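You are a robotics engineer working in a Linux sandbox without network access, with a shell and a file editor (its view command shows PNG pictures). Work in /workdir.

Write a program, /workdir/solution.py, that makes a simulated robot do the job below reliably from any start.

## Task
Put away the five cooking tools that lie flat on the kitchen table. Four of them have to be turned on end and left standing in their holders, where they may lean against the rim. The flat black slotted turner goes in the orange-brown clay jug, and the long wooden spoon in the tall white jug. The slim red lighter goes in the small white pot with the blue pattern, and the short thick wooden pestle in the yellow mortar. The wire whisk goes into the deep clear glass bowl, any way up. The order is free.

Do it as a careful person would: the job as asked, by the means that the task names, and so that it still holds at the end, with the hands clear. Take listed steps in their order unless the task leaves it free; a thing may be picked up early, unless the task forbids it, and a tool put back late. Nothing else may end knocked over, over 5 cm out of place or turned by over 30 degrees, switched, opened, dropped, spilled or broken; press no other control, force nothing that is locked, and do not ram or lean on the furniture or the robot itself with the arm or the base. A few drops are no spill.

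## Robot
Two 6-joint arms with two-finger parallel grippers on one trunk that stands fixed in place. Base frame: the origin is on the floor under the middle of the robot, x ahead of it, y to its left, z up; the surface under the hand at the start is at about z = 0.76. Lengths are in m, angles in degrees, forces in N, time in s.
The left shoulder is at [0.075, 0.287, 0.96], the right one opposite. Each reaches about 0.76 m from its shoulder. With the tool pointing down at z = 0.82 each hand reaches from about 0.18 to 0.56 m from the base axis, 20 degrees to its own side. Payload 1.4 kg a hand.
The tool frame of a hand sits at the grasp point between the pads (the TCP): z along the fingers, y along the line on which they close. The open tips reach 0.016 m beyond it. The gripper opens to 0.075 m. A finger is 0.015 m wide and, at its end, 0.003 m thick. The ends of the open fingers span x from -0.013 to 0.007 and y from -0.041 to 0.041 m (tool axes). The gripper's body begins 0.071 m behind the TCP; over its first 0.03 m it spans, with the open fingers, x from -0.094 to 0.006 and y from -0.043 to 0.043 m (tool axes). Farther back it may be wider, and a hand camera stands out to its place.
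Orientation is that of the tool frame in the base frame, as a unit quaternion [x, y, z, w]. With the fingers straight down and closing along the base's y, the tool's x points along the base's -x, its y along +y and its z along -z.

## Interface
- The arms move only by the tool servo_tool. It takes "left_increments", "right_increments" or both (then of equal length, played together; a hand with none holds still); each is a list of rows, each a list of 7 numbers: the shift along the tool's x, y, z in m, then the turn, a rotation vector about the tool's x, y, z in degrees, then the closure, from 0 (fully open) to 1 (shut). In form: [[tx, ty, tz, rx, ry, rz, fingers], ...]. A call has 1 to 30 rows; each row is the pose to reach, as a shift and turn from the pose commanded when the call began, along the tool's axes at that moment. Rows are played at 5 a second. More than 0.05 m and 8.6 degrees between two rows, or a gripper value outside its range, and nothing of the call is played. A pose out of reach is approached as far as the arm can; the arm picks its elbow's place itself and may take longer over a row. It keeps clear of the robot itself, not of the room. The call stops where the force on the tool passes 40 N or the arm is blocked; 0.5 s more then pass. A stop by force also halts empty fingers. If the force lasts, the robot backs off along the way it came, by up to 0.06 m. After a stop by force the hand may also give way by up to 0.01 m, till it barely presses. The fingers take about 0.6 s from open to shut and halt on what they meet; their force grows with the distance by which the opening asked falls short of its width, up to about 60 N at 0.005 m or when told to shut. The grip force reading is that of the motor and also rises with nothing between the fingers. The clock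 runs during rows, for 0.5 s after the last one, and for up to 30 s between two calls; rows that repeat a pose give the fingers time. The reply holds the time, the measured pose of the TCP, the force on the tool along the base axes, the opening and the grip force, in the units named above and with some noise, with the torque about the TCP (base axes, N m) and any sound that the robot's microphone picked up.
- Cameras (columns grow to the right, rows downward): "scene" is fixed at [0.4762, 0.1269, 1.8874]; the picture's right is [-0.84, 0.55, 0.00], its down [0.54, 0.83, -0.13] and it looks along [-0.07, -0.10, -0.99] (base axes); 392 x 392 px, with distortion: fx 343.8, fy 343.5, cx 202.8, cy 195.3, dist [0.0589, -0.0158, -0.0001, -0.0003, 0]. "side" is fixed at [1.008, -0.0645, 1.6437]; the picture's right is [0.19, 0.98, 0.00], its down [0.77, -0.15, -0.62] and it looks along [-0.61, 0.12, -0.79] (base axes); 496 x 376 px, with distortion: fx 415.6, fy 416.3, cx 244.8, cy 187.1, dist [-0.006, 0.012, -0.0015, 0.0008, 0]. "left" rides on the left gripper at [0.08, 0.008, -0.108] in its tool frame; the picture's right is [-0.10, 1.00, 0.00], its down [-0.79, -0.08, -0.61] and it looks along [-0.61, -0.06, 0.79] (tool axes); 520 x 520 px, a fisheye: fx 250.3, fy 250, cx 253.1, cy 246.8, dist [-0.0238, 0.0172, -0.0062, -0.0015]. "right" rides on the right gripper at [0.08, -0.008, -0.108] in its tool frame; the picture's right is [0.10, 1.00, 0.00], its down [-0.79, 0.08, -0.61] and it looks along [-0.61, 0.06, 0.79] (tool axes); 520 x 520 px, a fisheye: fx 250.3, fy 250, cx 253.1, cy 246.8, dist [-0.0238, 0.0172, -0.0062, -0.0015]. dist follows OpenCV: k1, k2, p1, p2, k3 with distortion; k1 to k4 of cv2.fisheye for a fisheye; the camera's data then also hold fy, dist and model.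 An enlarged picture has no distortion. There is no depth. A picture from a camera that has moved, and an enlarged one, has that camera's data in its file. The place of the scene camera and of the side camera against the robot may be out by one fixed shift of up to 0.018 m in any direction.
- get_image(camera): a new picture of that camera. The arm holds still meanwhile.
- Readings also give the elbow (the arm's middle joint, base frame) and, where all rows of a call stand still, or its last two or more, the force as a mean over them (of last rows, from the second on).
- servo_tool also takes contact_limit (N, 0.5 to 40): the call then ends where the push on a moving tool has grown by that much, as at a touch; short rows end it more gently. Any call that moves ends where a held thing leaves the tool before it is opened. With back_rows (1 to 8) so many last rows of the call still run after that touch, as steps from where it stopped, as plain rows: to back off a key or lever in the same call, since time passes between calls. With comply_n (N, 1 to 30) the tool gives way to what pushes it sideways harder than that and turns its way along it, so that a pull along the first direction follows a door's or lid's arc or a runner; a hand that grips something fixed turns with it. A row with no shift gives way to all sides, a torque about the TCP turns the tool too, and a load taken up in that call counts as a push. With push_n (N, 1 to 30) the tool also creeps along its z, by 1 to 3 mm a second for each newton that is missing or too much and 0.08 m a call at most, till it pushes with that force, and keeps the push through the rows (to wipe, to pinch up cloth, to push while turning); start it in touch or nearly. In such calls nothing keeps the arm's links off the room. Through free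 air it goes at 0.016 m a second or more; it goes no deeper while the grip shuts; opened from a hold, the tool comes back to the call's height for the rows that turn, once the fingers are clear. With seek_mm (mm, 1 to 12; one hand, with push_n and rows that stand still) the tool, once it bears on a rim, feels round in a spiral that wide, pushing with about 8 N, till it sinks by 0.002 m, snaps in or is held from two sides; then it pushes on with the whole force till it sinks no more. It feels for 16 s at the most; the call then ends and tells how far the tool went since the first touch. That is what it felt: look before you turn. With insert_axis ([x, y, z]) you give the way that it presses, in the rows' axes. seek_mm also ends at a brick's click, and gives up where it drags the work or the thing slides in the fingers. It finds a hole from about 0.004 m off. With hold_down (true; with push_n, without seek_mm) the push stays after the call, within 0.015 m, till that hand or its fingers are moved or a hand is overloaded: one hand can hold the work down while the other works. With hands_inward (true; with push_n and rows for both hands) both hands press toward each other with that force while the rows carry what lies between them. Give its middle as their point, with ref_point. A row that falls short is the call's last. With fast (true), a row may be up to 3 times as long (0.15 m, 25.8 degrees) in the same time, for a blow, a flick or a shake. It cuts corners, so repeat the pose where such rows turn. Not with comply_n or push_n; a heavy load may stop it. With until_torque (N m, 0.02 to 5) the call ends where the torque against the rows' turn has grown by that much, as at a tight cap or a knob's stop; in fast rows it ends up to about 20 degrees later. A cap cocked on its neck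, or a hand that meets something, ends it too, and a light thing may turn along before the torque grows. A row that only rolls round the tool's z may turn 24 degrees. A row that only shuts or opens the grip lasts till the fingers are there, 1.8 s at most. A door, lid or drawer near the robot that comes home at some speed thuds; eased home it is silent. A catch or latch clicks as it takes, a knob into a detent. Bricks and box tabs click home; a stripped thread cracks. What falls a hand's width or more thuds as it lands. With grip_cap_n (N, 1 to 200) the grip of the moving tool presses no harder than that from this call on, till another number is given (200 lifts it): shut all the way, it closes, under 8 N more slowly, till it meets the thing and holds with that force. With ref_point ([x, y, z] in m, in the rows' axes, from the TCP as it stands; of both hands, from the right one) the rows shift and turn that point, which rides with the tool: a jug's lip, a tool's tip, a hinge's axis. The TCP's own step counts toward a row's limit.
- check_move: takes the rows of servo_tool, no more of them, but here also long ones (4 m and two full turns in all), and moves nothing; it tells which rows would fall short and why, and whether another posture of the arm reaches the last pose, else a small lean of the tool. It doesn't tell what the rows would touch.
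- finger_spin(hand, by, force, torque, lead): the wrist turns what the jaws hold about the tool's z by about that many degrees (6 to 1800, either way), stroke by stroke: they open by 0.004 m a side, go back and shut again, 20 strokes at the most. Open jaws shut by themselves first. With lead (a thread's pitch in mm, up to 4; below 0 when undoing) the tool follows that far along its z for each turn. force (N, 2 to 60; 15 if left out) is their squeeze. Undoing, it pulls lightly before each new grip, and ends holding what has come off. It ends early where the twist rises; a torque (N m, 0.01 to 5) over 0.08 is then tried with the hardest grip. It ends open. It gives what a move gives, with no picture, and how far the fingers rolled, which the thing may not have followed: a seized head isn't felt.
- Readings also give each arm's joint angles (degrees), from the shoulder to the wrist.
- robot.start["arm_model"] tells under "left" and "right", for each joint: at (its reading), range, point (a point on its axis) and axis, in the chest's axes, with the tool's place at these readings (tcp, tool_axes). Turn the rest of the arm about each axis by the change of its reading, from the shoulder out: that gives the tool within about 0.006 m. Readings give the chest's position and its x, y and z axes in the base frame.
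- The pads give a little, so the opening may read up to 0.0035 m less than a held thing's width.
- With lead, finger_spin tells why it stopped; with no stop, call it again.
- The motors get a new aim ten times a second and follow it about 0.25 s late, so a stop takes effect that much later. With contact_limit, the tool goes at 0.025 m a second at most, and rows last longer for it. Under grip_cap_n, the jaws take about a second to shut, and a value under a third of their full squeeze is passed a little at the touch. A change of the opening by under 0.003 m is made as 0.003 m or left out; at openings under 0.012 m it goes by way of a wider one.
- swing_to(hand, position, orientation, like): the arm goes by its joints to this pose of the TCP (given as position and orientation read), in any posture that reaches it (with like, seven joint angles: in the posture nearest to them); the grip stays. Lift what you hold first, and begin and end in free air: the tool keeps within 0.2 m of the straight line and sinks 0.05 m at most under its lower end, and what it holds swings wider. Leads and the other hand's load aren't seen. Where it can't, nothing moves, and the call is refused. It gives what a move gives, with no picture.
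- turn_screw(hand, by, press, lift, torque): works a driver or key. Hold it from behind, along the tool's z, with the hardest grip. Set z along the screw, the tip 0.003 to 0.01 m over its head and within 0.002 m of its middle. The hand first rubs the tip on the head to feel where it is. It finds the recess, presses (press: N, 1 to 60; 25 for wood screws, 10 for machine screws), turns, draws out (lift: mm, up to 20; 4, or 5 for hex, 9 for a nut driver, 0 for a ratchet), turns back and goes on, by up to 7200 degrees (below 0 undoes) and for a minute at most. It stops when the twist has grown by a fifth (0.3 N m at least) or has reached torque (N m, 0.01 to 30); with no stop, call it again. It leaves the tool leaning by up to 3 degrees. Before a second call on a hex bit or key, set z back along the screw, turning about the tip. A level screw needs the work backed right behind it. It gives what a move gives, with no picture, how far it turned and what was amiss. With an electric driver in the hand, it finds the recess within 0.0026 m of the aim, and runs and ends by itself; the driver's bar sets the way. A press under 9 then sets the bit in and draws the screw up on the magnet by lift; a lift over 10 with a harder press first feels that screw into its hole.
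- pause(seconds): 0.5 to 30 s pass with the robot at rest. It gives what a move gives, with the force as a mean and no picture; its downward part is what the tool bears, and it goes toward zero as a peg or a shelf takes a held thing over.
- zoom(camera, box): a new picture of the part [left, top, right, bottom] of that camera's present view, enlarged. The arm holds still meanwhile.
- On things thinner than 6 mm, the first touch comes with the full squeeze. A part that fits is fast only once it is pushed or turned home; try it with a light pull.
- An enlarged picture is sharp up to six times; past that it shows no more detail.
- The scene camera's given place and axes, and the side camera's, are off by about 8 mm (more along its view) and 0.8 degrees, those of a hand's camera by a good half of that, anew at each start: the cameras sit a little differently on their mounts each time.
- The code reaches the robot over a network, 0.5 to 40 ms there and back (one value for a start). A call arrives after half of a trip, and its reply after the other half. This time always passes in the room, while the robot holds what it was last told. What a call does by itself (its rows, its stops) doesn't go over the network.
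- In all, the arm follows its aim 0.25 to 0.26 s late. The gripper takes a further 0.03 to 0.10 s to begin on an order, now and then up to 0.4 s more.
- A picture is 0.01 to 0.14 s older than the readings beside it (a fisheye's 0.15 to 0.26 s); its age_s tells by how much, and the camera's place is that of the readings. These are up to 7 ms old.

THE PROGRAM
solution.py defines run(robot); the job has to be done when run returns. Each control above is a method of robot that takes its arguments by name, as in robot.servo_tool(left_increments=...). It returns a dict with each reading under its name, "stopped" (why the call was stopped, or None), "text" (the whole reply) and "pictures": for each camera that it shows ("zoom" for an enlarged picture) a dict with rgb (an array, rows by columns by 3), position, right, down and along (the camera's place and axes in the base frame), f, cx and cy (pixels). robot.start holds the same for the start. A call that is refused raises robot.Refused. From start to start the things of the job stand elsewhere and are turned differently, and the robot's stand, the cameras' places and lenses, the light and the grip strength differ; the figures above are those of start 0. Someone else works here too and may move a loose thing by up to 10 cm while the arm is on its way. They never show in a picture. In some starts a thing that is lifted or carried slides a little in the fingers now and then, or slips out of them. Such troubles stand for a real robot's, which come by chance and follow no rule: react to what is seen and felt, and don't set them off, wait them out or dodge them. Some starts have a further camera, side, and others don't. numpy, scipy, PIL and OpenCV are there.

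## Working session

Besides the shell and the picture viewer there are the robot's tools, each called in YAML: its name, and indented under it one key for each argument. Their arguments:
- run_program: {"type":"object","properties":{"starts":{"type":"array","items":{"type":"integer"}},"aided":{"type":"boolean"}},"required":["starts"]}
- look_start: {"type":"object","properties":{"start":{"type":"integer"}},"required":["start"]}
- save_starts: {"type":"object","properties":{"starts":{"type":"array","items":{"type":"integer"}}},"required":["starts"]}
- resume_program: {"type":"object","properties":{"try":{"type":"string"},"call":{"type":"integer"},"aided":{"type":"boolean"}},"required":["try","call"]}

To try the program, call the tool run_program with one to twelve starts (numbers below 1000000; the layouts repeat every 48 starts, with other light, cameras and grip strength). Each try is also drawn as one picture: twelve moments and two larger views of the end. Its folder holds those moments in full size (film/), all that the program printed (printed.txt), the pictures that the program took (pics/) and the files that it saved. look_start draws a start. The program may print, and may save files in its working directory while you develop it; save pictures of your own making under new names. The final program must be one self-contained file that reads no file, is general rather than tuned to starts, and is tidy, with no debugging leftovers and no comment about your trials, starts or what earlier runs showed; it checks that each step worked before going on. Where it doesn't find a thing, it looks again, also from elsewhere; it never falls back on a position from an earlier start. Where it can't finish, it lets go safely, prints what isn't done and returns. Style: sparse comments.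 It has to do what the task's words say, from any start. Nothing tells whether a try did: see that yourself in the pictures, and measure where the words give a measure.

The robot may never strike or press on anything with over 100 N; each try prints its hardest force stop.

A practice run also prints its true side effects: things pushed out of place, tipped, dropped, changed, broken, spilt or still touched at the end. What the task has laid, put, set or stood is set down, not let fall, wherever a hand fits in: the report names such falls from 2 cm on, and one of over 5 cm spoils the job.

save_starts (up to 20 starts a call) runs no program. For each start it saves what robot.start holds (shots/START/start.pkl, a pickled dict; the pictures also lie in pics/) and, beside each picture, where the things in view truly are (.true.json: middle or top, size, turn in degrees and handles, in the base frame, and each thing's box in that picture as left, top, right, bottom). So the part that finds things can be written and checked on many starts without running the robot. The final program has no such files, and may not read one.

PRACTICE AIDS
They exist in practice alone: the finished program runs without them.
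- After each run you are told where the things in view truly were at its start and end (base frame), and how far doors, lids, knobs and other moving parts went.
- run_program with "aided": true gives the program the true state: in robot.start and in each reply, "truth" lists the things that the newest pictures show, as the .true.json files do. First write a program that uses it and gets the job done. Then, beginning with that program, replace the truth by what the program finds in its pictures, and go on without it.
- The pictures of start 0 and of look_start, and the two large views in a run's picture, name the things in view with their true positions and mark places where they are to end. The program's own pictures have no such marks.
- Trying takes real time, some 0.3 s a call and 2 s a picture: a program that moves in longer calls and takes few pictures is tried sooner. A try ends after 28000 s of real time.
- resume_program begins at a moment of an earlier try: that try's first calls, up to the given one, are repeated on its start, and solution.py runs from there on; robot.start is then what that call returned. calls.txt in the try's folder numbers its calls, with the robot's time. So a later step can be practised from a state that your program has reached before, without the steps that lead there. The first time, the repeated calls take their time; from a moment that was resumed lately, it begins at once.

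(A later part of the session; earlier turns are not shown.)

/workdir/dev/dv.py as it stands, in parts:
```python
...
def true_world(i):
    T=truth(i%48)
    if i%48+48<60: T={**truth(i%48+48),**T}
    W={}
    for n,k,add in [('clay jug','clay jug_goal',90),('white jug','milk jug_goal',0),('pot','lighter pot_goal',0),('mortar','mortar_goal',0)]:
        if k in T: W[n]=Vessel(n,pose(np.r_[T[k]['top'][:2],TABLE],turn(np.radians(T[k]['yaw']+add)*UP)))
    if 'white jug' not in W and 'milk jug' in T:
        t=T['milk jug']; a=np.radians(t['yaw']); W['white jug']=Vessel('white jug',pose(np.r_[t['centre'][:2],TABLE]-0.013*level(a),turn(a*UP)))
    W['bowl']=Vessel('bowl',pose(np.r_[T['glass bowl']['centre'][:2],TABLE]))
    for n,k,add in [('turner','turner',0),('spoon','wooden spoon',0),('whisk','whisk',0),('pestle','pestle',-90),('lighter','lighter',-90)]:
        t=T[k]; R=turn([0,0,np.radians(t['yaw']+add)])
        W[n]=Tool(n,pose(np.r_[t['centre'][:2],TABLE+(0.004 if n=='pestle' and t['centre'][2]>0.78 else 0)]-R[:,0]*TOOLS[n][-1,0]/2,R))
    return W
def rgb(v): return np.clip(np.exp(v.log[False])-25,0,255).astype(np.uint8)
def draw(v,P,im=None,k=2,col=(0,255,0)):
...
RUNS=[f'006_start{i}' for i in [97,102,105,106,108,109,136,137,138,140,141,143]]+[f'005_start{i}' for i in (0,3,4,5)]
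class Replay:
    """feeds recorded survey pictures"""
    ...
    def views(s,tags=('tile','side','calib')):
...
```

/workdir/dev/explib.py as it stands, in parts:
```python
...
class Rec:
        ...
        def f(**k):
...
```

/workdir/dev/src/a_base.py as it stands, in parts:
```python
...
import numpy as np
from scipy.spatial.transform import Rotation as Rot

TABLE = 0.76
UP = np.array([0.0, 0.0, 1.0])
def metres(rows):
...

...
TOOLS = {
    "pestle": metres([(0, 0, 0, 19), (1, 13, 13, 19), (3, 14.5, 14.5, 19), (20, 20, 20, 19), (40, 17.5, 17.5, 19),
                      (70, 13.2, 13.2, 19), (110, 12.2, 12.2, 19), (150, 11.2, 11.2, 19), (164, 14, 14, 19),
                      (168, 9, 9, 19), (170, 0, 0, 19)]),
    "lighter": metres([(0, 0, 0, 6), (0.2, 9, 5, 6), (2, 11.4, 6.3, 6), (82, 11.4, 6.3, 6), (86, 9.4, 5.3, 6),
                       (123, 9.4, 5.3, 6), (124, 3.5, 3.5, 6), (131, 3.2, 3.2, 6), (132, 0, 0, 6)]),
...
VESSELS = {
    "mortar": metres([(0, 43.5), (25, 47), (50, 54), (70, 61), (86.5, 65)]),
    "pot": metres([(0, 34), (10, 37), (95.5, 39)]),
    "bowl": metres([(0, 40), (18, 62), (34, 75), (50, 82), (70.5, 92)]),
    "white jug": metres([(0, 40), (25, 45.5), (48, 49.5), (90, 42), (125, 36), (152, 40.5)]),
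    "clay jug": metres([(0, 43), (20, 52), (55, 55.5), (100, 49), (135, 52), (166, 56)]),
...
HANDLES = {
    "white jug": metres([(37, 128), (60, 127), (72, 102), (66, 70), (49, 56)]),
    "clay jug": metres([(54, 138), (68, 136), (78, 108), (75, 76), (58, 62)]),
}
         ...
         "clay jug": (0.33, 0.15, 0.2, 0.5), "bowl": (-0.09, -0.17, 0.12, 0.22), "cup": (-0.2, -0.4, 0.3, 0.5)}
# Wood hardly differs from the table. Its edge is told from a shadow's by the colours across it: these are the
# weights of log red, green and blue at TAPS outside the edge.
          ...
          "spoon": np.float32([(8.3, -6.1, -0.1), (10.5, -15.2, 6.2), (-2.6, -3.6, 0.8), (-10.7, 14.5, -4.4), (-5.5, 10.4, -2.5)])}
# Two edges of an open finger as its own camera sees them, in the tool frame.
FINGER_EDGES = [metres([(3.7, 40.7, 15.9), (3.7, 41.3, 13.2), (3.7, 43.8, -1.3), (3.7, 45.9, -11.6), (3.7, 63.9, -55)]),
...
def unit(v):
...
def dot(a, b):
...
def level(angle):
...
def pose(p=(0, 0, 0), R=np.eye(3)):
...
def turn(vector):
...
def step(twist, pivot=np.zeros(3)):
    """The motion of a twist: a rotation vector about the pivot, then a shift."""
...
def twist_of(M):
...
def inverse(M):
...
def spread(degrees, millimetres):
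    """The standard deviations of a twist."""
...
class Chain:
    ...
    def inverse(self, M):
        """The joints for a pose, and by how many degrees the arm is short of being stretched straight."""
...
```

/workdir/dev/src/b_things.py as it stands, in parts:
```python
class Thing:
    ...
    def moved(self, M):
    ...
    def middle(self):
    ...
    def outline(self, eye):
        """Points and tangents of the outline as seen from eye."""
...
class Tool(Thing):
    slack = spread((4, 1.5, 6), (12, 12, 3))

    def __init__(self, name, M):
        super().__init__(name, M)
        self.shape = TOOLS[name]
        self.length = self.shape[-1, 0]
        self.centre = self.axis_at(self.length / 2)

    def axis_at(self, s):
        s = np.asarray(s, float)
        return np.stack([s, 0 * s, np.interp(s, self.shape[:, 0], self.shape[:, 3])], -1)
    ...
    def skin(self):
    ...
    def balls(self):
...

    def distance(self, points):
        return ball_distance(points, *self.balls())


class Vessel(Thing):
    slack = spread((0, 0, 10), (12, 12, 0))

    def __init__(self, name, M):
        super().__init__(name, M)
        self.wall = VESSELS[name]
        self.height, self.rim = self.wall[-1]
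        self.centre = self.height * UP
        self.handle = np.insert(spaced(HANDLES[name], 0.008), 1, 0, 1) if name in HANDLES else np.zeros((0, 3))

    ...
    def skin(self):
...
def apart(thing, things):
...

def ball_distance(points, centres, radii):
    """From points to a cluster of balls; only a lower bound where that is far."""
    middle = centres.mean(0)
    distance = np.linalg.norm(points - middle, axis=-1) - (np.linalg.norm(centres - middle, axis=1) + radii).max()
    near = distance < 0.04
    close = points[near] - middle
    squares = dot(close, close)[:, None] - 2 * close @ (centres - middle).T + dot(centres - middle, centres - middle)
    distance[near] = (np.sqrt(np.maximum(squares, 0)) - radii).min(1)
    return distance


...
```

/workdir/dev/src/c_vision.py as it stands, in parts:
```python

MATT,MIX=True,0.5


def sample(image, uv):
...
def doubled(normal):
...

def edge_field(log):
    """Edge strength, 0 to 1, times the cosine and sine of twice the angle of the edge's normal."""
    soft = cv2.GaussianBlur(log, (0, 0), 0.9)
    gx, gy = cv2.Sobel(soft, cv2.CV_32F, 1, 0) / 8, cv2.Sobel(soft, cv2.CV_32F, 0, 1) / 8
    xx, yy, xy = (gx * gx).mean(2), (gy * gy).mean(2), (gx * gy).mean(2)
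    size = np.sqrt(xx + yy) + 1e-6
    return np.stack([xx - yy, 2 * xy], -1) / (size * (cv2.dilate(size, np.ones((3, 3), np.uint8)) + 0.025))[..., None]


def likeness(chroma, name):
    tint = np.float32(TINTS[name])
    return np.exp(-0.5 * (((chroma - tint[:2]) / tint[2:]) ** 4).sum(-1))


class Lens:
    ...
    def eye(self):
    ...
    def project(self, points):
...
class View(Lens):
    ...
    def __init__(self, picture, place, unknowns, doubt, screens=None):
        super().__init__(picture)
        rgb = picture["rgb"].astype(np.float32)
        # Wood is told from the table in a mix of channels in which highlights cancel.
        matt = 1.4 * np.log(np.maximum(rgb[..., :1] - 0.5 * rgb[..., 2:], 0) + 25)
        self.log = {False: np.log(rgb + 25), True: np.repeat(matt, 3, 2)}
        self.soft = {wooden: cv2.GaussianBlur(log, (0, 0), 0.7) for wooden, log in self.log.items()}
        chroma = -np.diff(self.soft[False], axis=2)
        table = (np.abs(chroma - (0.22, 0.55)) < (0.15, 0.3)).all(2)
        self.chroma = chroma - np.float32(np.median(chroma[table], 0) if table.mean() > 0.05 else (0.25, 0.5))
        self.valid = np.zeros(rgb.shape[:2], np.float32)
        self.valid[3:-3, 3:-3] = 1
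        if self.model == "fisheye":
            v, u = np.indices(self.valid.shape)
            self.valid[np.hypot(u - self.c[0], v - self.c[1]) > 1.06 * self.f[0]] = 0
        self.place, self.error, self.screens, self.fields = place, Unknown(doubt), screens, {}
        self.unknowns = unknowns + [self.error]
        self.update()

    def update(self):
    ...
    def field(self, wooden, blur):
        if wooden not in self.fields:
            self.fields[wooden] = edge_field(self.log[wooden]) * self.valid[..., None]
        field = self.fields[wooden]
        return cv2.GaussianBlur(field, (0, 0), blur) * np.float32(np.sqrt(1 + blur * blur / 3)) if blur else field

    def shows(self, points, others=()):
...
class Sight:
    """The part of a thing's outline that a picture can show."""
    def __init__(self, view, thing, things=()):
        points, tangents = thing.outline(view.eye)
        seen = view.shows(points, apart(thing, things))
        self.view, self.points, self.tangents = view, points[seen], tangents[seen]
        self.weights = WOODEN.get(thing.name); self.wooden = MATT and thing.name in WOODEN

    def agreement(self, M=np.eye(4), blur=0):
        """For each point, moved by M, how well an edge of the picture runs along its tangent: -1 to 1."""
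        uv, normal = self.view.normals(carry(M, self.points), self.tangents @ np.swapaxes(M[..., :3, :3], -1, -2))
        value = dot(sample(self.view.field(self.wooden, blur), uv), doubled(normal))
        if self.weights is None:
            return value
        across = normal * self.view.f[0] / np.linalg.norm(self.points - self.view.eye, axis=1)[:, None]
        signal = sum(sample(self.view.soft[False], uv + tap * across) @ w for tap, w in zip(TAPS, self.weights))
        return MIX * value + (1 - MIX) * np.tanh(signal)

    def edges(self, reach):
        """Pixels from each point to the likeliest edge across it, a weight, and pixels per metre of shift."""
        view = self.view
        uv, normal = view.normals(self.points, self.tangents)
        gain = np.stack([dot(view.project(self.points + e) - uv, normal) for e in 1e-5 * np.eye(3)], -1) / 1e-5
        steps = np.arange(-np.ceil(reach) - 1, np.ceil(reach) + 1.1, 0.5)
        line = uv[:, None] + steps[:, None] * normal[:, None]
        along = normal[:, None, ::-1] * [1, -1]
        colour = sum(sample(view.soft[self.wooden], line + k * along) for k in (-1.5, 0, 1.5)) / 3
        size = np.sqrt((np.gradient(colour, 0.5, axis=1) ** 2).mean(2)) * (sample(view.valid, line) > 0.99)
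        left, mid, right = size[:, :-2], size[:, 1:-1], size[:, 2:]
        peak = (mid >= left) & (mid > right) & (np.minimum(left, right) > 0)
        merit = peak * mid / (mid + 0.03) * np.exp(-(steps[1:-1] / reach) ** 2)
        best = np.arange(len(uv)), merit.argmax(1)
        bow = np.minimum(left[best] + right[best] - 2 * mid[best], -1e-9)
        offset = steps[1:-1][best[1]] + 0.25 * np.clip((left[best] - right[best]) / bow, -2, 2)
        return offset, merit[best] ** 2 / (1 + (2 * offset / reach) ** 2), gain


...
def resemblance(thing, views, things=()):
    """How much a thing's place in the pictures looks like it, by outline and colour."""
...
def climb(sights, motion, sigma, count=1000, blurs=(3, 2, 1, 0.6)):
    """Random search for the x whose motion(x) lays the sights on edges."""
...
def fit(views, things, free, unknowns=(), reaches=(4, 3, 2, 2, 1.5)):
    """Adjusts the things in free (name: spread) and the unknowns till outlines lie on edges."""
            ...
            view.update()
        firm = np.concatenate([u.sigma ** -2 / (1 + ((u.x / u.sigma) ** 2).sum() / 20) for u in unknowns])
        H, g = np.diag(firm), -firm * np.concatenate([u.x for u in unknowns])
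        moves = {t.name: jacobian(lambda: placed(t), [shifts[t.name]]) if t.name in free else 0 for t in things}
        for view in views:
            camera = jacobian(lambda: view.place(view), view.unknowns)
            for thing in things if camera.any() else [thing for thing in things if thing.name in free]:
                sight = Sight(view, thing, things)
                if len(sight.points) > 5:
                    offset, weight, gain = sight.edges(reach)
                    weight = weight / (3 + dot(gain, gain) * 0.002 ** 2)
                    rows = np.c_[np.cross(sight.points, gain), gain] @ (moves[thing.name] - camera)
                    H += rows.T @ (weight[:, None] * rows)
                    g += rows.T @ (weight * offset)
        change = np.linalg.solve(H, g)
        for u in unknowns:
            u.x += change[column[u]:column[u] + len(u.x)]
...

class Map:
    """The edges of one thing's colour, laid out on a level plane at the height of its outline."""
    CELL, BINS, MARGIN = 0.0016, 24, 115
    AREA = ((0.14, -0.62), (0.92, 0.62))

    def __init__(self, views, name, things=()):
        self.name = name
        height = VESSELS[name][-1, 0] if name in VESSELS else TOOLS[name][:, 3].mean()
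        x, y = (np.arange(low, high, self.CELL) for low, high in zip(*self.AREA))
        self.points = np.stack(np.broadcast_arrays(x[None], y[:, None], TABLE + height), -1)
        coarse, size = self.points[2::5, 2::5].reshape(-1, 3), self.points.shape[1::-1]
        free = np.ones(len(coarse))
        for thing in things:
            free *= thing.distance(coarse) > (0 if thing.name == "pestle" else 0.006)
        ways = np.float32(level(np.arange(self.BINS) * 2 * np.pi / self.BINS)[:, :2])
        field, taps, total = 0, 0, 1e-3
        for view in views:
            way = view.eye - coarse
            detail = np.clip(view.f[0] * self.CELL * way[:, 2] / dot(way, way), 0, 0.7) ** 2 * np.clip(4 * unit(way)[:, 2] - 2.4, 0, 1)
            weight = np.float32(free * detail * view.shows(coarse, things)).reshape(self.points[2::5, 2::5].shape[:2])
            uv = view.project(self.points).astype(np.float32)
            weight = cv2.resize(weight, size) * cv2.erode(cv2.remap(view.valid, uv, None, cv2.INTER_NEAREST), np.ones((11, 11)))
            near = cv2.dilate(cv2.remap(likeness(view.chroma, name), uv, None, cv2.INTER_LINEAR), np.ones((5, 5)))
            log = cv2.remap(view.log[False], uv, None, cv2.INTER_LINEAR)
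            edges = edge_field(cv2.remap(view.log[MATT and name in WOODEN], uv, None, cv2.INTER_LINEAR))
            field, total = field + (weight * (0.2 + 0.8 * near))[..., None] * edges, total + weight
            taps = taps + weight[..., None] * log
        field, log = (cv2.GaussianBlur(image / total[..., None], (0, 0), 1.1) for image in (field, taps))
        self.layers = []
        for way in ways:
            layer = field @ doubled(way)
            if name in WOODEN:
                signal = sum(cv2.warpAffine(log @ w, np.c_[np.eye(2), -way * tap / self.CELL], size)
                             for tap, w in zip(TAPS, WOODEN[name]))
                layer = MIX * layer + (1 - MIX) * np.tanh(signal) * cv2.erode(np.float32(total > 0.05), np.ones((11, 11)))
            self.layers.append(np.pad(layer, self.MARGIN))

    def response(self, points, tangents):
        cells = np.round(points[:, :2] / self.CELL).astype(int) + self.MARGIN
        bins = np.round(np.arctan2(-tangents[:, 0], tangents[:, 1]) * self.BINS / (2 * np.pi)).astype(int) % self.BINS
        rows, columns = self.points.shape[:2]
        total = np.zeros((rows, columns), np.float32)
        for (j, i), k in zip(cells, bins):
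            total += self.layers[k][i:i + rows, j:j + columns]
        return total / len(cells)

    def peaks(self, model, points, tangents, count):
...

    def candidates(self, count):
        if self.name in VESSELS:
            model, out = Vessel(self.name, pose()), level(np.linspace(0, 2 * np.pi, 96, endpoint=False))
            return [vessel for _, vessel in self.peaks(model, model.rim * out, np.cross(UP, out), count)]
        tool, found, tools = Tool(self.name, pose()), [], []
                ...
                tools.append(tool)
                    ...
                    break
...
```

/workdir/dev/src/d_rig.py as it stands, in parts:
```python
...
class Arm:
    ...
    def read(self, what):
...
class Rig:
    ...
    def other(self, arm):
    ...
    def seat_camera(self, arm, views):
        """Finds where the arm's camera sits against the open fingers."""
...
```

View /workdir/view/a.png

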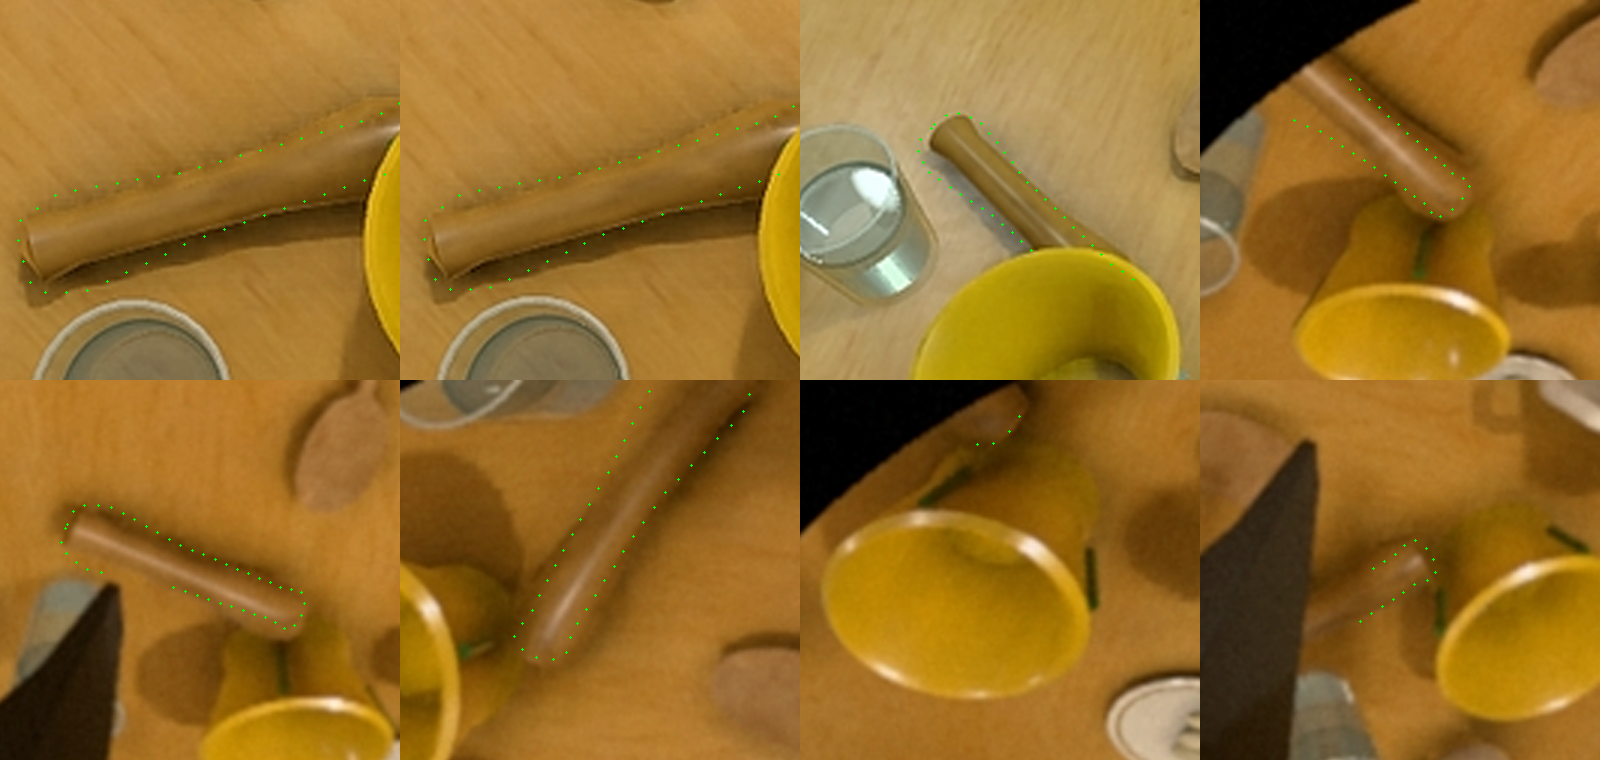

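```bash
cd /workdir/dev; python3 - <<'E'
d=open('dv.py').read()
d=d.replace("R=turn([0,0,np.radians(t['yaw']+add)])","R=turn([0,0,np.radians(t['yaw']+add+(180 if n=='pestle' and t['tilt']>90 else 0))])")
open('dv.py','w').write(d)
c=open('src/c_vision.py').read()
c=c.replace("\nMATT,MIX=True,0.5\n","")
c=c.replace("""        self.weights = WOODEN.get(thing.name); self.wooden = MATT and thing.name in WOODEN""","""        self.name = thing.name""")
c=c.replace('''        value = dot(sample(self.view.field(self.wooden, blur), uv), doubled(normal))
        if self.weights is None:
            return value
''','''        value = dot(sample(self.view.field(self.name in WOODEN, blur), uv), doubled(normal))
        if self.name not in WOODEN:
            return value
''')
c=c.replace('''        signal = sum(sample(self.view.soft[False], uv + tap * across) @ w for tap, w in zip(TAPS, self.weights))
        return MIX * value + (1 - MIX) * np.tanh(signal)
''','''        return blend(self.name, value, lambda tap: sample(self.view.soft, uv + tap * across))
''')
c=c.replace("view.soft[self.wooden]","view.soft").replace("self.soft[False]","self.soft")
c=c.replace('''        # Wood is told from the table in a mix of channels in which highlights cancel.
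        matt = 1.4 * np.log(np.maximum(rgb[..., :1] - 0.5 * rgb[..., 2:], 0) + 25)
        self.log = {False: np.log(rgb + 25), True: np.repeat(matt, 3, 2)}
        self.soft = {wooden: cv2.GaussianBlur(log, (0, 0), 0.7) for wooden, log in self.log.items()}
''','''        self.log = np.log(rgb + 25)
        self.soft = cv2.GaussianBlur(self.log, (0, 0), 0.7)
''').replace('''        rgb = picture["rgb"].astype(np.float32)
        self.log = np.log(rgb + 25)''','''        self.log = np.log(picture["rgb"].astype(np.float32) + 25)''').replace("np.zeros(rgb.shape[:2], np.float32)","np.zeros(self.log.shape[:2], np.float32)")
c=c.replace("edge_field(self.log[wooden])","edge_field(self.log, wooden)")
c=c.replace('''def edge_field(log):
    """Edge strength, 0 to 1, times the cosine and sine of twice the angle of the edge's normal."""
    soft = cv2.GaussianBlur(log, (0, 0), 0.9)
    gx, gy = cv2.Sobel(soft, cv2.CV_32F, 1, 0) / 8, cv2.Sobel(soft, cv2.CV_32F, 0, 1) / 8
''','''def edge_field(log, matt):
    """Edge strength, 0 to 1, times the cosine and sine of twice the angle of the normal. Matt: without highlights."""
    soft = cv2.GaussianBlur(log, (0, 0), 0.9)
    if matt:
        soft = 1.4 * np.log(np.maximum(np.exp(soft[..., 0]) - 0.5 * np.exp(soft[..., 2]) + 12, 25))
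    gx, gy = (np.atleast_3d(cv2.Sobel(soft, cv2.CV_32F, *order)) / 8 for order in ((1, 0), (0, 1)))
''')
c=c.replace('''def likeness(''','''def blend(name, edge, colour_at):
    share, weights = WOODEN[name]
    return (1 - share) * edge + share * np.tanh(sum(colour_at(tap) @ w for tap, w in zip(TAPS, np.float32(weights))))


def likeness(''')
i=c.index('class Map:')
c=c[:i]+'''class Map:
    """The pictures laid out on a level plane at some height above the table."""
    CELL, BINS, MARGIN = 0.0016, 24, 115
    AREA = ((0.14, -0.62), (0.92, 0.62))

    def __init__(self, views, name, things=()):
        self.name, self.things = name, things
        height = VESSELS[name][-1, 0] if name in VESSELS else TOOLS[name][:, 3].mean()
        x, y = (np.arange(low, high, self.CELL) for low, high in zip(*self.AREA))
        self.points = np.stack(np.broadcast_arrays(x[None], y[:, None], TABLE + height), -1)
        size, grid = self.points.shape[1::-1], self.points[2::5, 2::5]
        coarse = grid.reshape(-1, 3)
        free = np.all([thing.gap(coarse) > 0.006 for thing in things if thing.name not in WOODEN], 0)
        field, log, total = np.zeros((3,) + self.points.shape, np.float32) + np.float32(1e-4)
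        for view in views:
            way = view.eye - coarse
            detail = np.clip(view.f[0] * self.CELL * way[:, 2] / dot(way, way), 0, 0.7) ** 2
            weight = free * detail * np.clip(4 * unit(way)[:, 2] - 2.4, 0, 1) * view.shows(coarse, things)
            uv = np.float32(view.project(self.points))
            valid, near, warped = (cv2.remap(image, uv, None, cv2.INTER_LINEAR)
                                   for image in (view.valid, likeness(view.chroma, name), view.log))
            weight = cv2.resize(np.float32(weight).reshape(grid.shape[:2]), size) * cv2.erode(valid, np.ones((9, 9)))
            gate = weight * (0.2 + 0.8 * cv2.dilate(near, np.ones((5, 5))))
            field[..., :2] += gate[..., None] * edge_field(warped, name in WOODEN)
            log += weight[..., None] * warped
            total += weight[..., None]
        field, log = (cv2.GaussianBlur(image / total, (0, 0), 1.1) for image in (field, log))
        known = cv2.erode(np.float32(total[..., 0] > 0.02), np.ones((9, 9)))
        self.layers = []
        for way in np.float32(level(np.arange(self.BINS) * 2 * np.pi / self.BINS)[:, :2]):
            layer = field[..., :2] @ doubled(way)
            if name in WOODEN:
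                layer = known * blend(name, layer, lambda tap: cv2.warpAffine(log, np.c_[np.eye(2), -way * tap / self.CELL], size))
            self.layers.append(np.pad(layer, self.MARGIN))

'''+c[c.index('    def response('):]
i=c.index('    def candidates(self, count):')
c=c[:i]+'''    def candidates(self, count, table):
        found, kept = [], []
        if self.name in VESSELS:
            model, out = Vessel(self.name, pose()), level(np.linspace(0, 2 * np.pi, 96, endpoint=False))
            found = self.peaks(model, model.rim * out, np.cross(UP, out), 3 * count)
        else:
            tool = Tool(self.name, pose())
            for yaw in np.linspace(0, 2 * np.pi, int(tool.length * 330), endpoint=False):
                model = tool.moved(pose(R=turn(yaw * UP)) @ pose(-tool.centre * [1, 1, 0]))
                found += self.peaks(model, *(part[::2] for part in model.outline(10 * UP)), 6)
        for _, thing in sorted(found, key=lambda pair: -pair[0]):
            new = all(np.linalg.norm(thing.middle - t.middle) > 0.015 or dot(thing.M[:3, 0], t.M[:3, 0]) < 0.9 for t in kept)
            if new and len(kept) < count and table.inset(thing.middle) > -0.02 and overlap(thing, self.things) < 0.45:
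                kept.append(thing)
        return kept


class Table:
    """The outline of the table top, as far as the pictures show it."""

    def __init__(self, views):
        x, y = np.arange(0.1, 1, 0.005), np.arange(-0.7, 0.7, 0.005)
        points = np.stack(np.broadcast_arrays(x[None], y[:, None], TABLE), -1)
        wood = np.zeros(points.shape[:2], np.uint8)
        for view in views:
            uv = view.project(points)
            wood |= (sample(view.valid, uv) > 0.99) & (np.abs(sample(view.chroma, uv)) < (0.11, 0.3)).all(2)
        wood = cv2.morphologyEx(wood, cv2.MORPH_OPEN, np.ones((5, 5)))
        _, labels, stats, _ = cv2.connectedComponentsWithStats(wood, connectivity=4)
        top = labels == 1 + stats[1:, cv2.CC_STAT_AREA].argmax()
        self.sides = ConvexHull(points[top][:, :2]).equations

    def inset(self, points):
        """How far within the outline the points are."""
        return -(points[..., :2] @ self.sides[:, :2].T + self.sides[:, 2]).max(-1)
'''
open('src/c_vision.py','w').write(c)
a=open('src/a_base.py').read()
i=a.index('# Wood hardly'); j=a.index('# Two edges of an open')
a=a[:i]+'''# Wood hardly differs from the table, so its edge is told from a shadow's by the colours across it: the share
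# of that cue, and the weights of log red, green and blue at TAPS outside the edge.
TAPS = metres([-6, -3, 0, 3, 6])
WOODEN = {
    "pestle": (0.3, [(0.7, -4.4, 3.1), (9.5, -2.1, -4.7), (2.9, -4.2, 1.9), (-8.2, 2.4, 0.7), (-4.9, 8.3, -1)]),
    "spoon": (0.55, [(8.3, -6.1, -0.1), (10.5, -15.2, 6.2), (-2.6, -3.6, 0.8), (-10.7, 14.5, -4.4), (-5.5, 10.4, -2.5)]),
}
'''+a[j:]
a=a.replace("from scipy.spatial.transform","from scipy.spatial import ConvexHull\nfrom scipy.spatial.transform")
open('src/a_base.py','w').write(a)
b=open('src/b_things.py').read()
b=b.replace('''        return ball_distance(points, *self.balls())
''','''        return ball_distance(points, *self.balls())

    def gap(self, points):
        """The distance as seen from above."""
        centres, radii = self.balls()
        return ball_distance(points * [1, 1, 0], centres * [1, 1, 0], radii)
''')
b=b.replace('''    def distance(self, points):
        own = (points''','''    def gap(self, points):
        return np.linalg.norm((points - self.middle)[..., :2], axis=-1) - self.wall[0, 1]

    def distance(self, points):
        own = (points''')
b=b.replace('''def ball_distance(''','''def overlap(thing, others):
    """The share of a thing that lies where others are."""
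    return np.mean(np.any([other.gap(thing.skin()) < 0.008 for other in others], 0))


def ball_distance(''')
open('src/b_things.py','w').write(b)
d=open('dv.py').read().replace('np.exp(v.log[False])','np.exp(v.log)'); open('dv.py','w').write(d)
E
cat > src/e_survey.py <<'E'


LANDMARKS = ("mortar", "clay jug", "turner", "lighter", "whisk")
SEARCH_ORDER = ("mortar", "clay jug", "white jug", "pot", "bowl", "turner", "lighter", "whisk", "spoon", "pestle")


def turn_handle(jug, views, things):
    """Turns a jug about its axis to where its handle is seen."""
    def score(yaw):
        turned = jug.moved(jug.M @ pose(R=turn(yaw * UP)))
        return sum(Sight(view, turned, things).agreement(blur=0).sum() for view in views)

    jug.M = jug.M @ pose(R=turn(max(np.radians(np.arange(0, 360, 5)), key=score) * UP))


def settle(thing, views, things, sigma, count=120):
    """Moves a thing, within sigma, to where the pictures show it."""
    M, sights = thing.M, [Sight(view, thing, things) for view in views]
    x = climb(sights, lambda x: M @ step(x, thing.centre) @ inverse(M), sigma, count, (1.5, 1, 0))
    thing.M = M @ step(x, thing.centre)
    if thing.name not in WOODEN:
        fit(views, apart(thing, things) + [thing], {thing.name: sigma}, reaches=(3, 2))


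def find(name, views, things, table, count=6):
    """The likeliest places of a thing, each with its score, the best first."""
    things = [thing for thing in things if thing.name != name]
    found = Map(views, name, things).candidates(count, table)
    for thing in found:
        settle(thing, views, things, thing.slack)
    return sorted(((resemblance(thing, views, things), thing) for thing in found), key=lambda pair: -pair[0])


def register(view, things, sigma, blurs):
    """Searches for the error of a hand camera's view that lays the things' outlines on edges."""
    view.error.x[:] = 0
    view.update()
    tool = view.M @ inverse(view.arm.mount)
    pivot = view.arm.mount[:3, 3]
    sights = [Sight(view, thing, things) for thing in things]
    x = climb(sights, lambda x: tool @ inverse(step(x, pivot)) @ inverse(tool), sigma, 1200, blurs)
    view.error.x = twist_of(step(x, pivot))
    view.update()


def calibrate(rig, views, things):
    unknowns = [error for _, error in rig.fixed.values()] + [view.error for view in views]
    unknowns += [u for arm in rig.arms for u in (arm.offsets, arm.shift, arm.seat)]
    fit(views, things, {thing.name: thing.slack * [1, 1, 1, 2, 2, 1] for thing in things}, unknowns, (5, 4, 3, 3, 2, 2))
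E
python3 - <<'E'
b=open('/workdir/dev/src/b_things.py').read()
b=b.replace('''    slack = spread((4, 1.5, 6), (12, 12, 3))

''','').replace('''        self.centre = self.axis_at(self.length / 2)
''','''        self.centre = self.axis_at(self.length / 2)
        self.slack = spread((0, 1.5, 1.5), (6, 4, 2)) if name == "pestle" else spread((2, 0.2, 1.5), (6, 4, 0.5))
''').replace("slack = spread((0, 0, 10), (12, 12, 0))","slack = spread((0, 0, 3), (5, 5, 0))")
open('/workdir/dev/src/b_things.py','w').write(b)
c=open('/workdir/dev/src/c_vision.py').read()
c=c.replace("if len(sight.points) > 5:","if len(sight.points) > 5 and thing.name not in WOODEN:")
open('/workdir/dev/src/c_vision.py','w').write(c)
E
cat > t10.py <<'E'
from dv import *
import sys,gc
def err(t,W):
    if t.name not in W: return np.zeros(3)
    return (t.middle-W[t.name].middle)*1000
for r in RUNS[:12][int(sys.argv[1])::2]:
    R=rig=F=H=v=a=None; gc.collect()
    i=int(r.split('start')[1]); W=true_world(i); t0=time.time()
    R=Replay(r); rig=R.rig; F,H=R.views(('tile','calib'))
    things=[]; table=Table(F)
    for n in LANDMARKS: things.append(find(n,F,things,table,3)[0][1])
    t1=time.time()
    for a in rig.arms: rig.seat_camera(a,[v for v in H if v.arm is a][:4])
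    for v in H: register(v,things,spread(4,12),(6,4,2,1))
    t2=time.time()
    calibrate(rig,F+H,things)
    for v in H: register(v,things,spread(1,4),(3,1.5,1))
    calibrate(rig,F+H,things)
    t3=time.time(); table=Table(F)
    o=f'{i}'
    for n in SEARCH_ORDER:
        res=find(n,F+H if n in WOODEN or n=='bowl' else F,things,table) if 0 else find(n,F+H,things,table); things=apart(res[0][1],things)+[res[0][1]]
        if n in HANDLES: turn_handle(things[-1],F+H,things)
        res=[(s,n not in W or np.linalg.norm(c.middle-W[n].middle)<0.025 and (n in VESSELS or dot(c.M[:3,0],W[n].M[:3,0])>0.98)) for s,c in res]
        o+=f' {n[:3]} {max([s for s,k in res if k]+[0]):.2f}/{max([s for s,k in res if not k]+[0]):.2f}'
    t4=time.time()
    calibrate(rig,F+H,things)
    print(o,np.round(np.diff([t0,t1,t2,t3,t4,time.time()])))
    print('   ',' '.join(f'{t.name[:3]}{err(t,W).round().astype(int)}' for t in things),[round(np.degrees(np.arccos(dot(t.M[:3,0],W[t.name].M[:3,0])))) for t in things if t.name in HANDLES and t.name in W])
    print('    cups',[(round(float(s),2),c.middle[:2].round(2).tolist()) for s,c in find('cup',F+H,things,table,5)],table.inset(np.array([[.3,0],[.5,.4],[.5,-.5]])),flush=True)
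E
export OMP_NUM_THREADS=1 OPENBLAS_NUM_THREADS=1; (timeout 570 python3 t10.py 0 > /tmp/o0 2>&1 & timeout 570 python3 t10.py 1 > /tmp/o1 2>&1; wait); cat /tmp/o0 /tmp/o1
```

```text
97 mor 0.00/0.01 cla 0.47/0.00 whi 0.00/0.00 pot 0.42/0.16 bow 0.41/0.00 tur 0.00/0.04 lig 0.00/0.04 whi 0.00/0.05 spo 0.29/0.25 pes 0.29/0.14 [ 9.  7.  7. 50.  2.]
    mor[103 321   0] cla[3 2 0] whi[ 116 -312    0] pot[2 3 0] bow[4 4 0] tur[ 434 -643    1] lig[ 257 -473    0] whi[ 299 -661   -1] spo[-1  6  0] pes[ 3  3 -5] [17, 132]
    cups [(0.3, [0.69, -0.4]), (0.26, [0.68, -0.53]), (0.04, [0.72, -0.09]), (0.0, [0.85, -0.27])] [-0.06  0.06  0.14]
Traceback (most recent call last):
  File "/workdir/dev/t10.py", line 22, in <module>
    res=find(n,F+H if n in WOODEN or n=='bowl' else F,things,table) if 0 else find(n,F+H,things,table); things=apart(res[0][1],things)+[res[0][1]]
                                                                                                                     ~~~^^^
IndexError: list index out of range
Traceback (most recent call last):
  File "/workdir/dev/t10.py", line 22, in <module>
    res=find(n,F+H if n in WOODEN or n=='bowl' else F,things,table) if 0 else find(n,F+H,things,table); things=apart(res[0][1],things)+[res[0][1]]
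                                                                                                                     ~~~^^^
IndexError: list index out of range
```

```bash
cd /workdir/dev; cat > t9.py <<'E'
from dv import *
r=RUNS[0]; W=true_world(97)
R=Replay(r); rig=R.rig; F,H=R.views(('tile','calib'))
things=[]; table=Table(F)
for n in LANDMARKS:
    res=find(n,F,things,table,3); print(n,[(round(s,2),c.middle) for s,c in res],W[n].middle); things.append(res[0][1])
m=Map(F,'mortar'); print([ (v,t.middle) for v,t in m.peaks(Vessel('mortar',pose()),0.065*level(np.arange(96)/96*6.28),np.cross(UP,level(np.arange(96)/96*6.28)),4)])
E
python3 t9.py
```

```text
mortar [(np.float64(0.43), array([ 0.74, -0.24,  0.85]))] [ 0.74 -0.26  0.85]
clay jug [(np.float64(0.3), array([0.73, 0.12, 0.93])), (np.float64(0.01), array([ 0.83, -0.2 ,  0.93]))] [0.72 0.11 0.93]
turner [(np.float64(0.1), array([ 0.76, -0.23,  0.78])), (np.float64(0.04), array([ 0.8 , -0.34,  0.78])), (np.float64(0.01), array([ 0.7 , -0.21,  0.78]))] [0.43 0.17 0.78]
lighter [(np.float64(0.05), array([0.78, 0.09, 0.77])), (np.float64(0.0), array([0.78, 0.09, 0.77])), (np.float64(0.0), array([0.77, 0.12, 0.77]))] [0.59 0.02 0.77]
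whisk [(np.float64(0.01), array([ 0.75, -0.34,  0.78])), (np.float64(-0.04), array([0.75, 0.06, 0.78])), (np.float64(-0.04), array([0.76, 0.04, 0.78]))] [0.54 0.27 0.78]
[(np.float32(0.4379426), array([ 0.75, -0.25,  0.85])), (np.float32(0.30465716), array([0.38, 0.57, 0.85])), (np.float32(0.30465716), array([0.36, 0.57, 0.85])), (np.float32(0.30465716), array([0.44, 0.57, 0.85]))]
```

```bash
cd /workdir/dev; python3 - <<'E'
c=open('/workdir/dev/src/c_vision.py').read()
c=c.replace("np.zeros((3,) + self.points.shape, np.float32) + np.float32(1e-4)","np.zeros((3,) + self.points.shape, np.float32)").replace("cv2.GaussianBlur(image / total, (0, 0), 1.1)","cv2.GaussianBlur(image / (total + 1e-3), (0, 0), 1.1)")
open('/workdir/dev/src/c_vision.py','w').write(c)
E
export OMP_NUM_THREADS=1 OPENBLAS_NUM_THREADS=1; (timeout 575 python3 t10.py 0 > /tmp/o0 2>&1 & timeout 575 python3 t10.py 1 > /tmp/o1 2>&1; wait); cat /tmp/o0 /tmp/o1
```

```text
97 mor 0.32/0.04 cla 0.47/0.02 whi 0.47/0.05 pot 0.46/0.40 bow 0.46/0.05 tur 0.66/0.16 lig 0.69/0.51 whi 0.39/0.23 spo 0.46/0.34 pes 0.32/0.19 [ 9.  9.  8. 54.  3.]
    mor[-7 -4  0] cla[ 4 -6  0] whi[ 0 -6  0] pot[-1 -4  0] bow[ 5 -6  0] tur[ 4 -3  1] lig[ 1 -5  0] whi[ 6 -4  0] spo[ 0 -2  1] pes[-3 -2  0] [18, 145]
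    cups [(0.39, [0.67, -0.53]), (0.39, [0.68, -0.41]), (0.22, [0.66, -0.52]), (0.09, [0.82, -0.44]), (0.03, [0.79, -0.39])] [-0.05  0.06  0.15]
105 mor 0.38/0.04 cla 0.44/0.04 whi 0.51/0.03 pot 0.52/0.03 bow 0.43/0.05 tur 0.69/0.09 lig 0.64/0.54 whi 0.40/0.07 spo 0.34/0.28 pes 0.28/0.24 [ 8. 10.  9. 56.  3.]
    mor[ 1 -6  0] cla[ 6 -9  0] whi[ 5 -8  0] pot[ 6 -6  0] bow[10 -8  0] tur[10 -5  1] lig[ 7 -7  1] whi[ 9 -5  1] spo[ 6 -4  0] pes[ 5 -5  2] [15, 153]
    cups [(0.12, [0.79, -0.06]), (0.07, [0.89, -0.1]), (0.06, [0.88, -0.07])] [-0.06  0.06  0.03]
108 mor 0.39/0.04 cla 0.47/0.04 whi 0.45/0.04 pot 0.51/0.26 bow 0.46/0.06 tur 0.66/0.16 lig 0.69/0.55 whi 0.39/0.30 spo 0.45/0.31 pes 0.21/0.16 [ 9. 11.  9. 55.  2.]
    mor[-1  1  0] cla[-1  2  0] whi[-1  2  0] pot[-2  1  0] bow[0 3 0] tur[-1  1  0] lig[-1  2  1] whi[0 1 0] spo[1 1 1] pes[-1  2 -8] [171, 1]
    cups [(0.31, [0.69, -0.4]), (0.28, [0.68, -0.52]), (0.07, [0.83, -0.43]), (0.06, [0.79, -0.18]), (0.02, [0.88, -0.12])] [-0.05  0.07  0.12]
136 mor 0.40/0.04 cla 0.49/0.04 whi 0.49/0.03 pot 0.47/0.28 bow 0.46/0.05 tur 0.69/0.20 lig 0.67/0.50 whi 0.36/0.19 spo 0.46/0.34 pes 0.22/0.21 [ 9. 10.  9. 56.  3.]
    mor[-2  8  0] cla[-4  7  0] whi[-2  8  0] pot[-1  5  0] bow[-7  7  0] tur[-4  4  1] lig[-3  5  1] whi[-5  6  1] spo[2 2 1] pes[ 1  3 -1] [150, 0]
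    cups [(0.35, [0.68, -0.57]), (0.28, [0.69, -0.44]), (0.05, [0.25, -0.37]), (0.05, [0.81, -0.24])] [0.18 0.02 0.12]
138 mor 0.37/0.06 cla 0.48/0.01 whi 0.47/0.00 pot 0.46/0.33 bow 0.40/0.06 tur 0.67/0.21 lig 0.68/0.48 whi 0.36/0.23 spo 0.45/0.34 pes 0.29/0.18 [ 9.  9.  8. 52.  2.]
    mor[ 3 -8  0] cla[ 5 -9  0] whi[0 0 0] pot[ 2 -5  0] bow[  9 -12   0] tur[ 9 -6  0] lig[ 5 -7  0] whi[ 9 -6  1] spo[ 3 -3  0] pes[ 1 -4 -6] [141]
    cups [(0.38, [0.64, -0.41]), (0.37, [0.62, -0.53]), (0.36, [0.62, -0.53]), (0.09, [0.73, -0.16]), (0.07, [0.79, -0.44])] [0.17 0.06 0.13]
141 mor 0.24/0.03 cla 0.47/0.02 whi 0.47/0.04 pot 0.50/0.14 bow 0.48/0.05 tur 0.71/0.16 lig 0.67/0.52 whi 0.45/0.26 spo 0.45/0.34 pes 0.34/0.22 [ 8.  8.  8. 56.  2.]
    mor[-16  -3   0] cla[-9 -6  0] whi[-11  -6   0] pot[-12  -4   0] bow[-8 -7  0] tur[-8 -4  0] lig[-10  -5   0] whi[-7 -4  0] spo[-12  -4   0] pes[-12  -6  -3] [1, 1]
    cups [(0.32, [0.63, -0.46]), (0.27, [0.63, -0.45]), (0.06, [0.21, -0.37]), (0.03, [0.83, -0.16]), (0.02, [0.83, -0.15])] [0.15 0.05 0.12]
102 mor 0.44/0.02 cla 0.46/0.03 whi 0.44/0.05 pot 0.50/0.02 bow 0.43/0.04 tur 0.65/0.20 lig 0.62/0.52 whi 0.37/0.22 spo 0.39/0.28 pes 0.30/0.14 [ 9.  9.  8. 54.  3.]
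    mor[-1  8  0] cla[-5  9  0] whi[-4  9  0] pot[-3  8  0] bow[-8  8  0] tur[-8  4  1] lig[-5  8  1] whi[-7  7  0] spo[-4  6  0] pes[-5  7 -3] [140, 1]
    cups [(0.07, [0.83, -0.1]), (0.07, [0.8, -0.13]), (0.04, [0.83, -0.11]), (0.0, [0.82, -0.14]), (-0.01, [0.82, -0.14])] [0.18 0.03 0.01]
106 mor 0.40/0.04 cla 0.49/0.04 whi 0.44/0.04 pot 0.50/0.17 bow 0.44/0.06 tur 0.68/0.23 lig 0.66/0.53 whi 0.36/0.21 spo 0.41/0.30 pes 0.33/0.26 [ 8. 10.  9. 58.  3.]
    mor[ 3 -6  0] cla[ 3 -3  0] whi[ 1 -4  0] pot[ 2 -6  0] bow[ 0 -3  0] tur[-1 -3  0] lig[ 0 -3  0] whi[-2 -2  1] spo[-1 -6  1] pes[-1 -6 -2] [1, 166]
    cups [(0.36, [0.64, -0.4]), (0.1, [0.78, -0.43]), (0.03, [0.84, -0.1]), (0.03, [0.83, -0.11]), (0.02, [0.83, -0.11])] [-0.    0.07  0.15]
109 mor 0.32/0.03 cla 0.53/0.03 whi 0.44/0.03 pot 0.42/0.13 bow 0.45/0.09 tur 0.69/0.15 lig 0.67/0.53 whi 0.37/0.25 spo 0.48/0.35 pes 0.28/0.23 [ 9. 10.  9. 53.  2.]
    mor[3 8 0] cla[-3  8  0] whi[-2  7  0] pot[-1  6  0] bow[-6  8  0] tur[-5  5  0] lig[-3  7 -1] whi[-6  9  0] spo[-2  5  0] pes[ 0  5 -3] [3, 1]
    cups [(0.35, [0.64, -0.44]), (0.11, [0.79, -0.47]), (0.11, [0.79, -0.47]), (0.07, [0.84, -0.14]), (0.06, [0.24, 0.03])] [0.19 0.03 0.13]
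137 mor 0.37/0.03 cla 0.47/0.10 whi 0.45/0.04 pot 0.30/0.14 bow 0.46/0.07 tur 0.66/0.19 lig 0.66/0.46 whi 0.36/0.26 spo 0.53/0.40 pes 0.27/0.21 [ 8.  8.  8. 55.  3.]
    mor[ 3 -6  0] cla[ 7 -7  0] whi[ 4 -6  0] pot[ 5 -2  0] bow[13 -8  0] tur[10 -4  1] lig[ 6 -4  1] whi[13 -2  0] spo[ 5 -1  0] pes[ 0 -4 -1] [1, 1]
    cups [(0.39, [0.59, -0.4]), (0.04, [0.82, -0.14]), (0.03, [0.8, -0.1]), (0.03, [0.84, 0.08]), (0.03, [0.81, -0.1])] [0.16 0.06 0.07]
140 mor 0.44/0.04 cla 0.47/0.02 whi 0.48/0.02 pot 0.28/0.15 bow 0.44/0.14 tur 0.64/0.21 lig 0.65/0.45 whi 0.41/0.23 spo 0.46/0.36 pes 0.28/0.24 [ 9.  8.  7. 51.  2.]
    mor[-6 -4  0] cla[-4 -4  0] whi[-7 -5  0] pot[-5 -3  0] bow[-3 -5  0] tur[-3 -3  0] lig[-6 -3  0] whi[-4 -3  1] spo[-9 -1  0] pes[-9 -3 -3] [0, 2]
    cups [(0.34, [0.58, -0.35]), (0.08, [0.72, -0.39]), (0.07, [0.8, -0.07]), (0.02, [0.82, -0.07]), (-0.03, [0.8, -0.04])] [0.18 0.11 0.09]
143 mor 0.37/0.08 cla 0.48/0.03 whi 0.43/0.02 pot 0.45/0.14 bow 0.43/0.06 tur 0.68/0.17 lig 0.67/0.54 whi 0.39/0.21 spo 0.46/0.33 pes 0.33/0.20 [ 8.  9.  8. 54.  3.]
    mor[9 4 0] cla[1 4 0] whi[2 5 0] pot[5 3 0] bow[-1  5  0] tur[0 2 1] lig[1 4 1] whi[ 3  4 -1] spo[3 5 1] pes[ 5  1 -3] [17, 0]
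    cups [(0.38, [0.65, -0.4]), (0.1, [0.64, -0.51]), (0.1, [0.73, -0.14]), (0.06, [0.81, -0.43]), (0.05, [0.81, -0.43])] [0.09 0.07 0.09]
```

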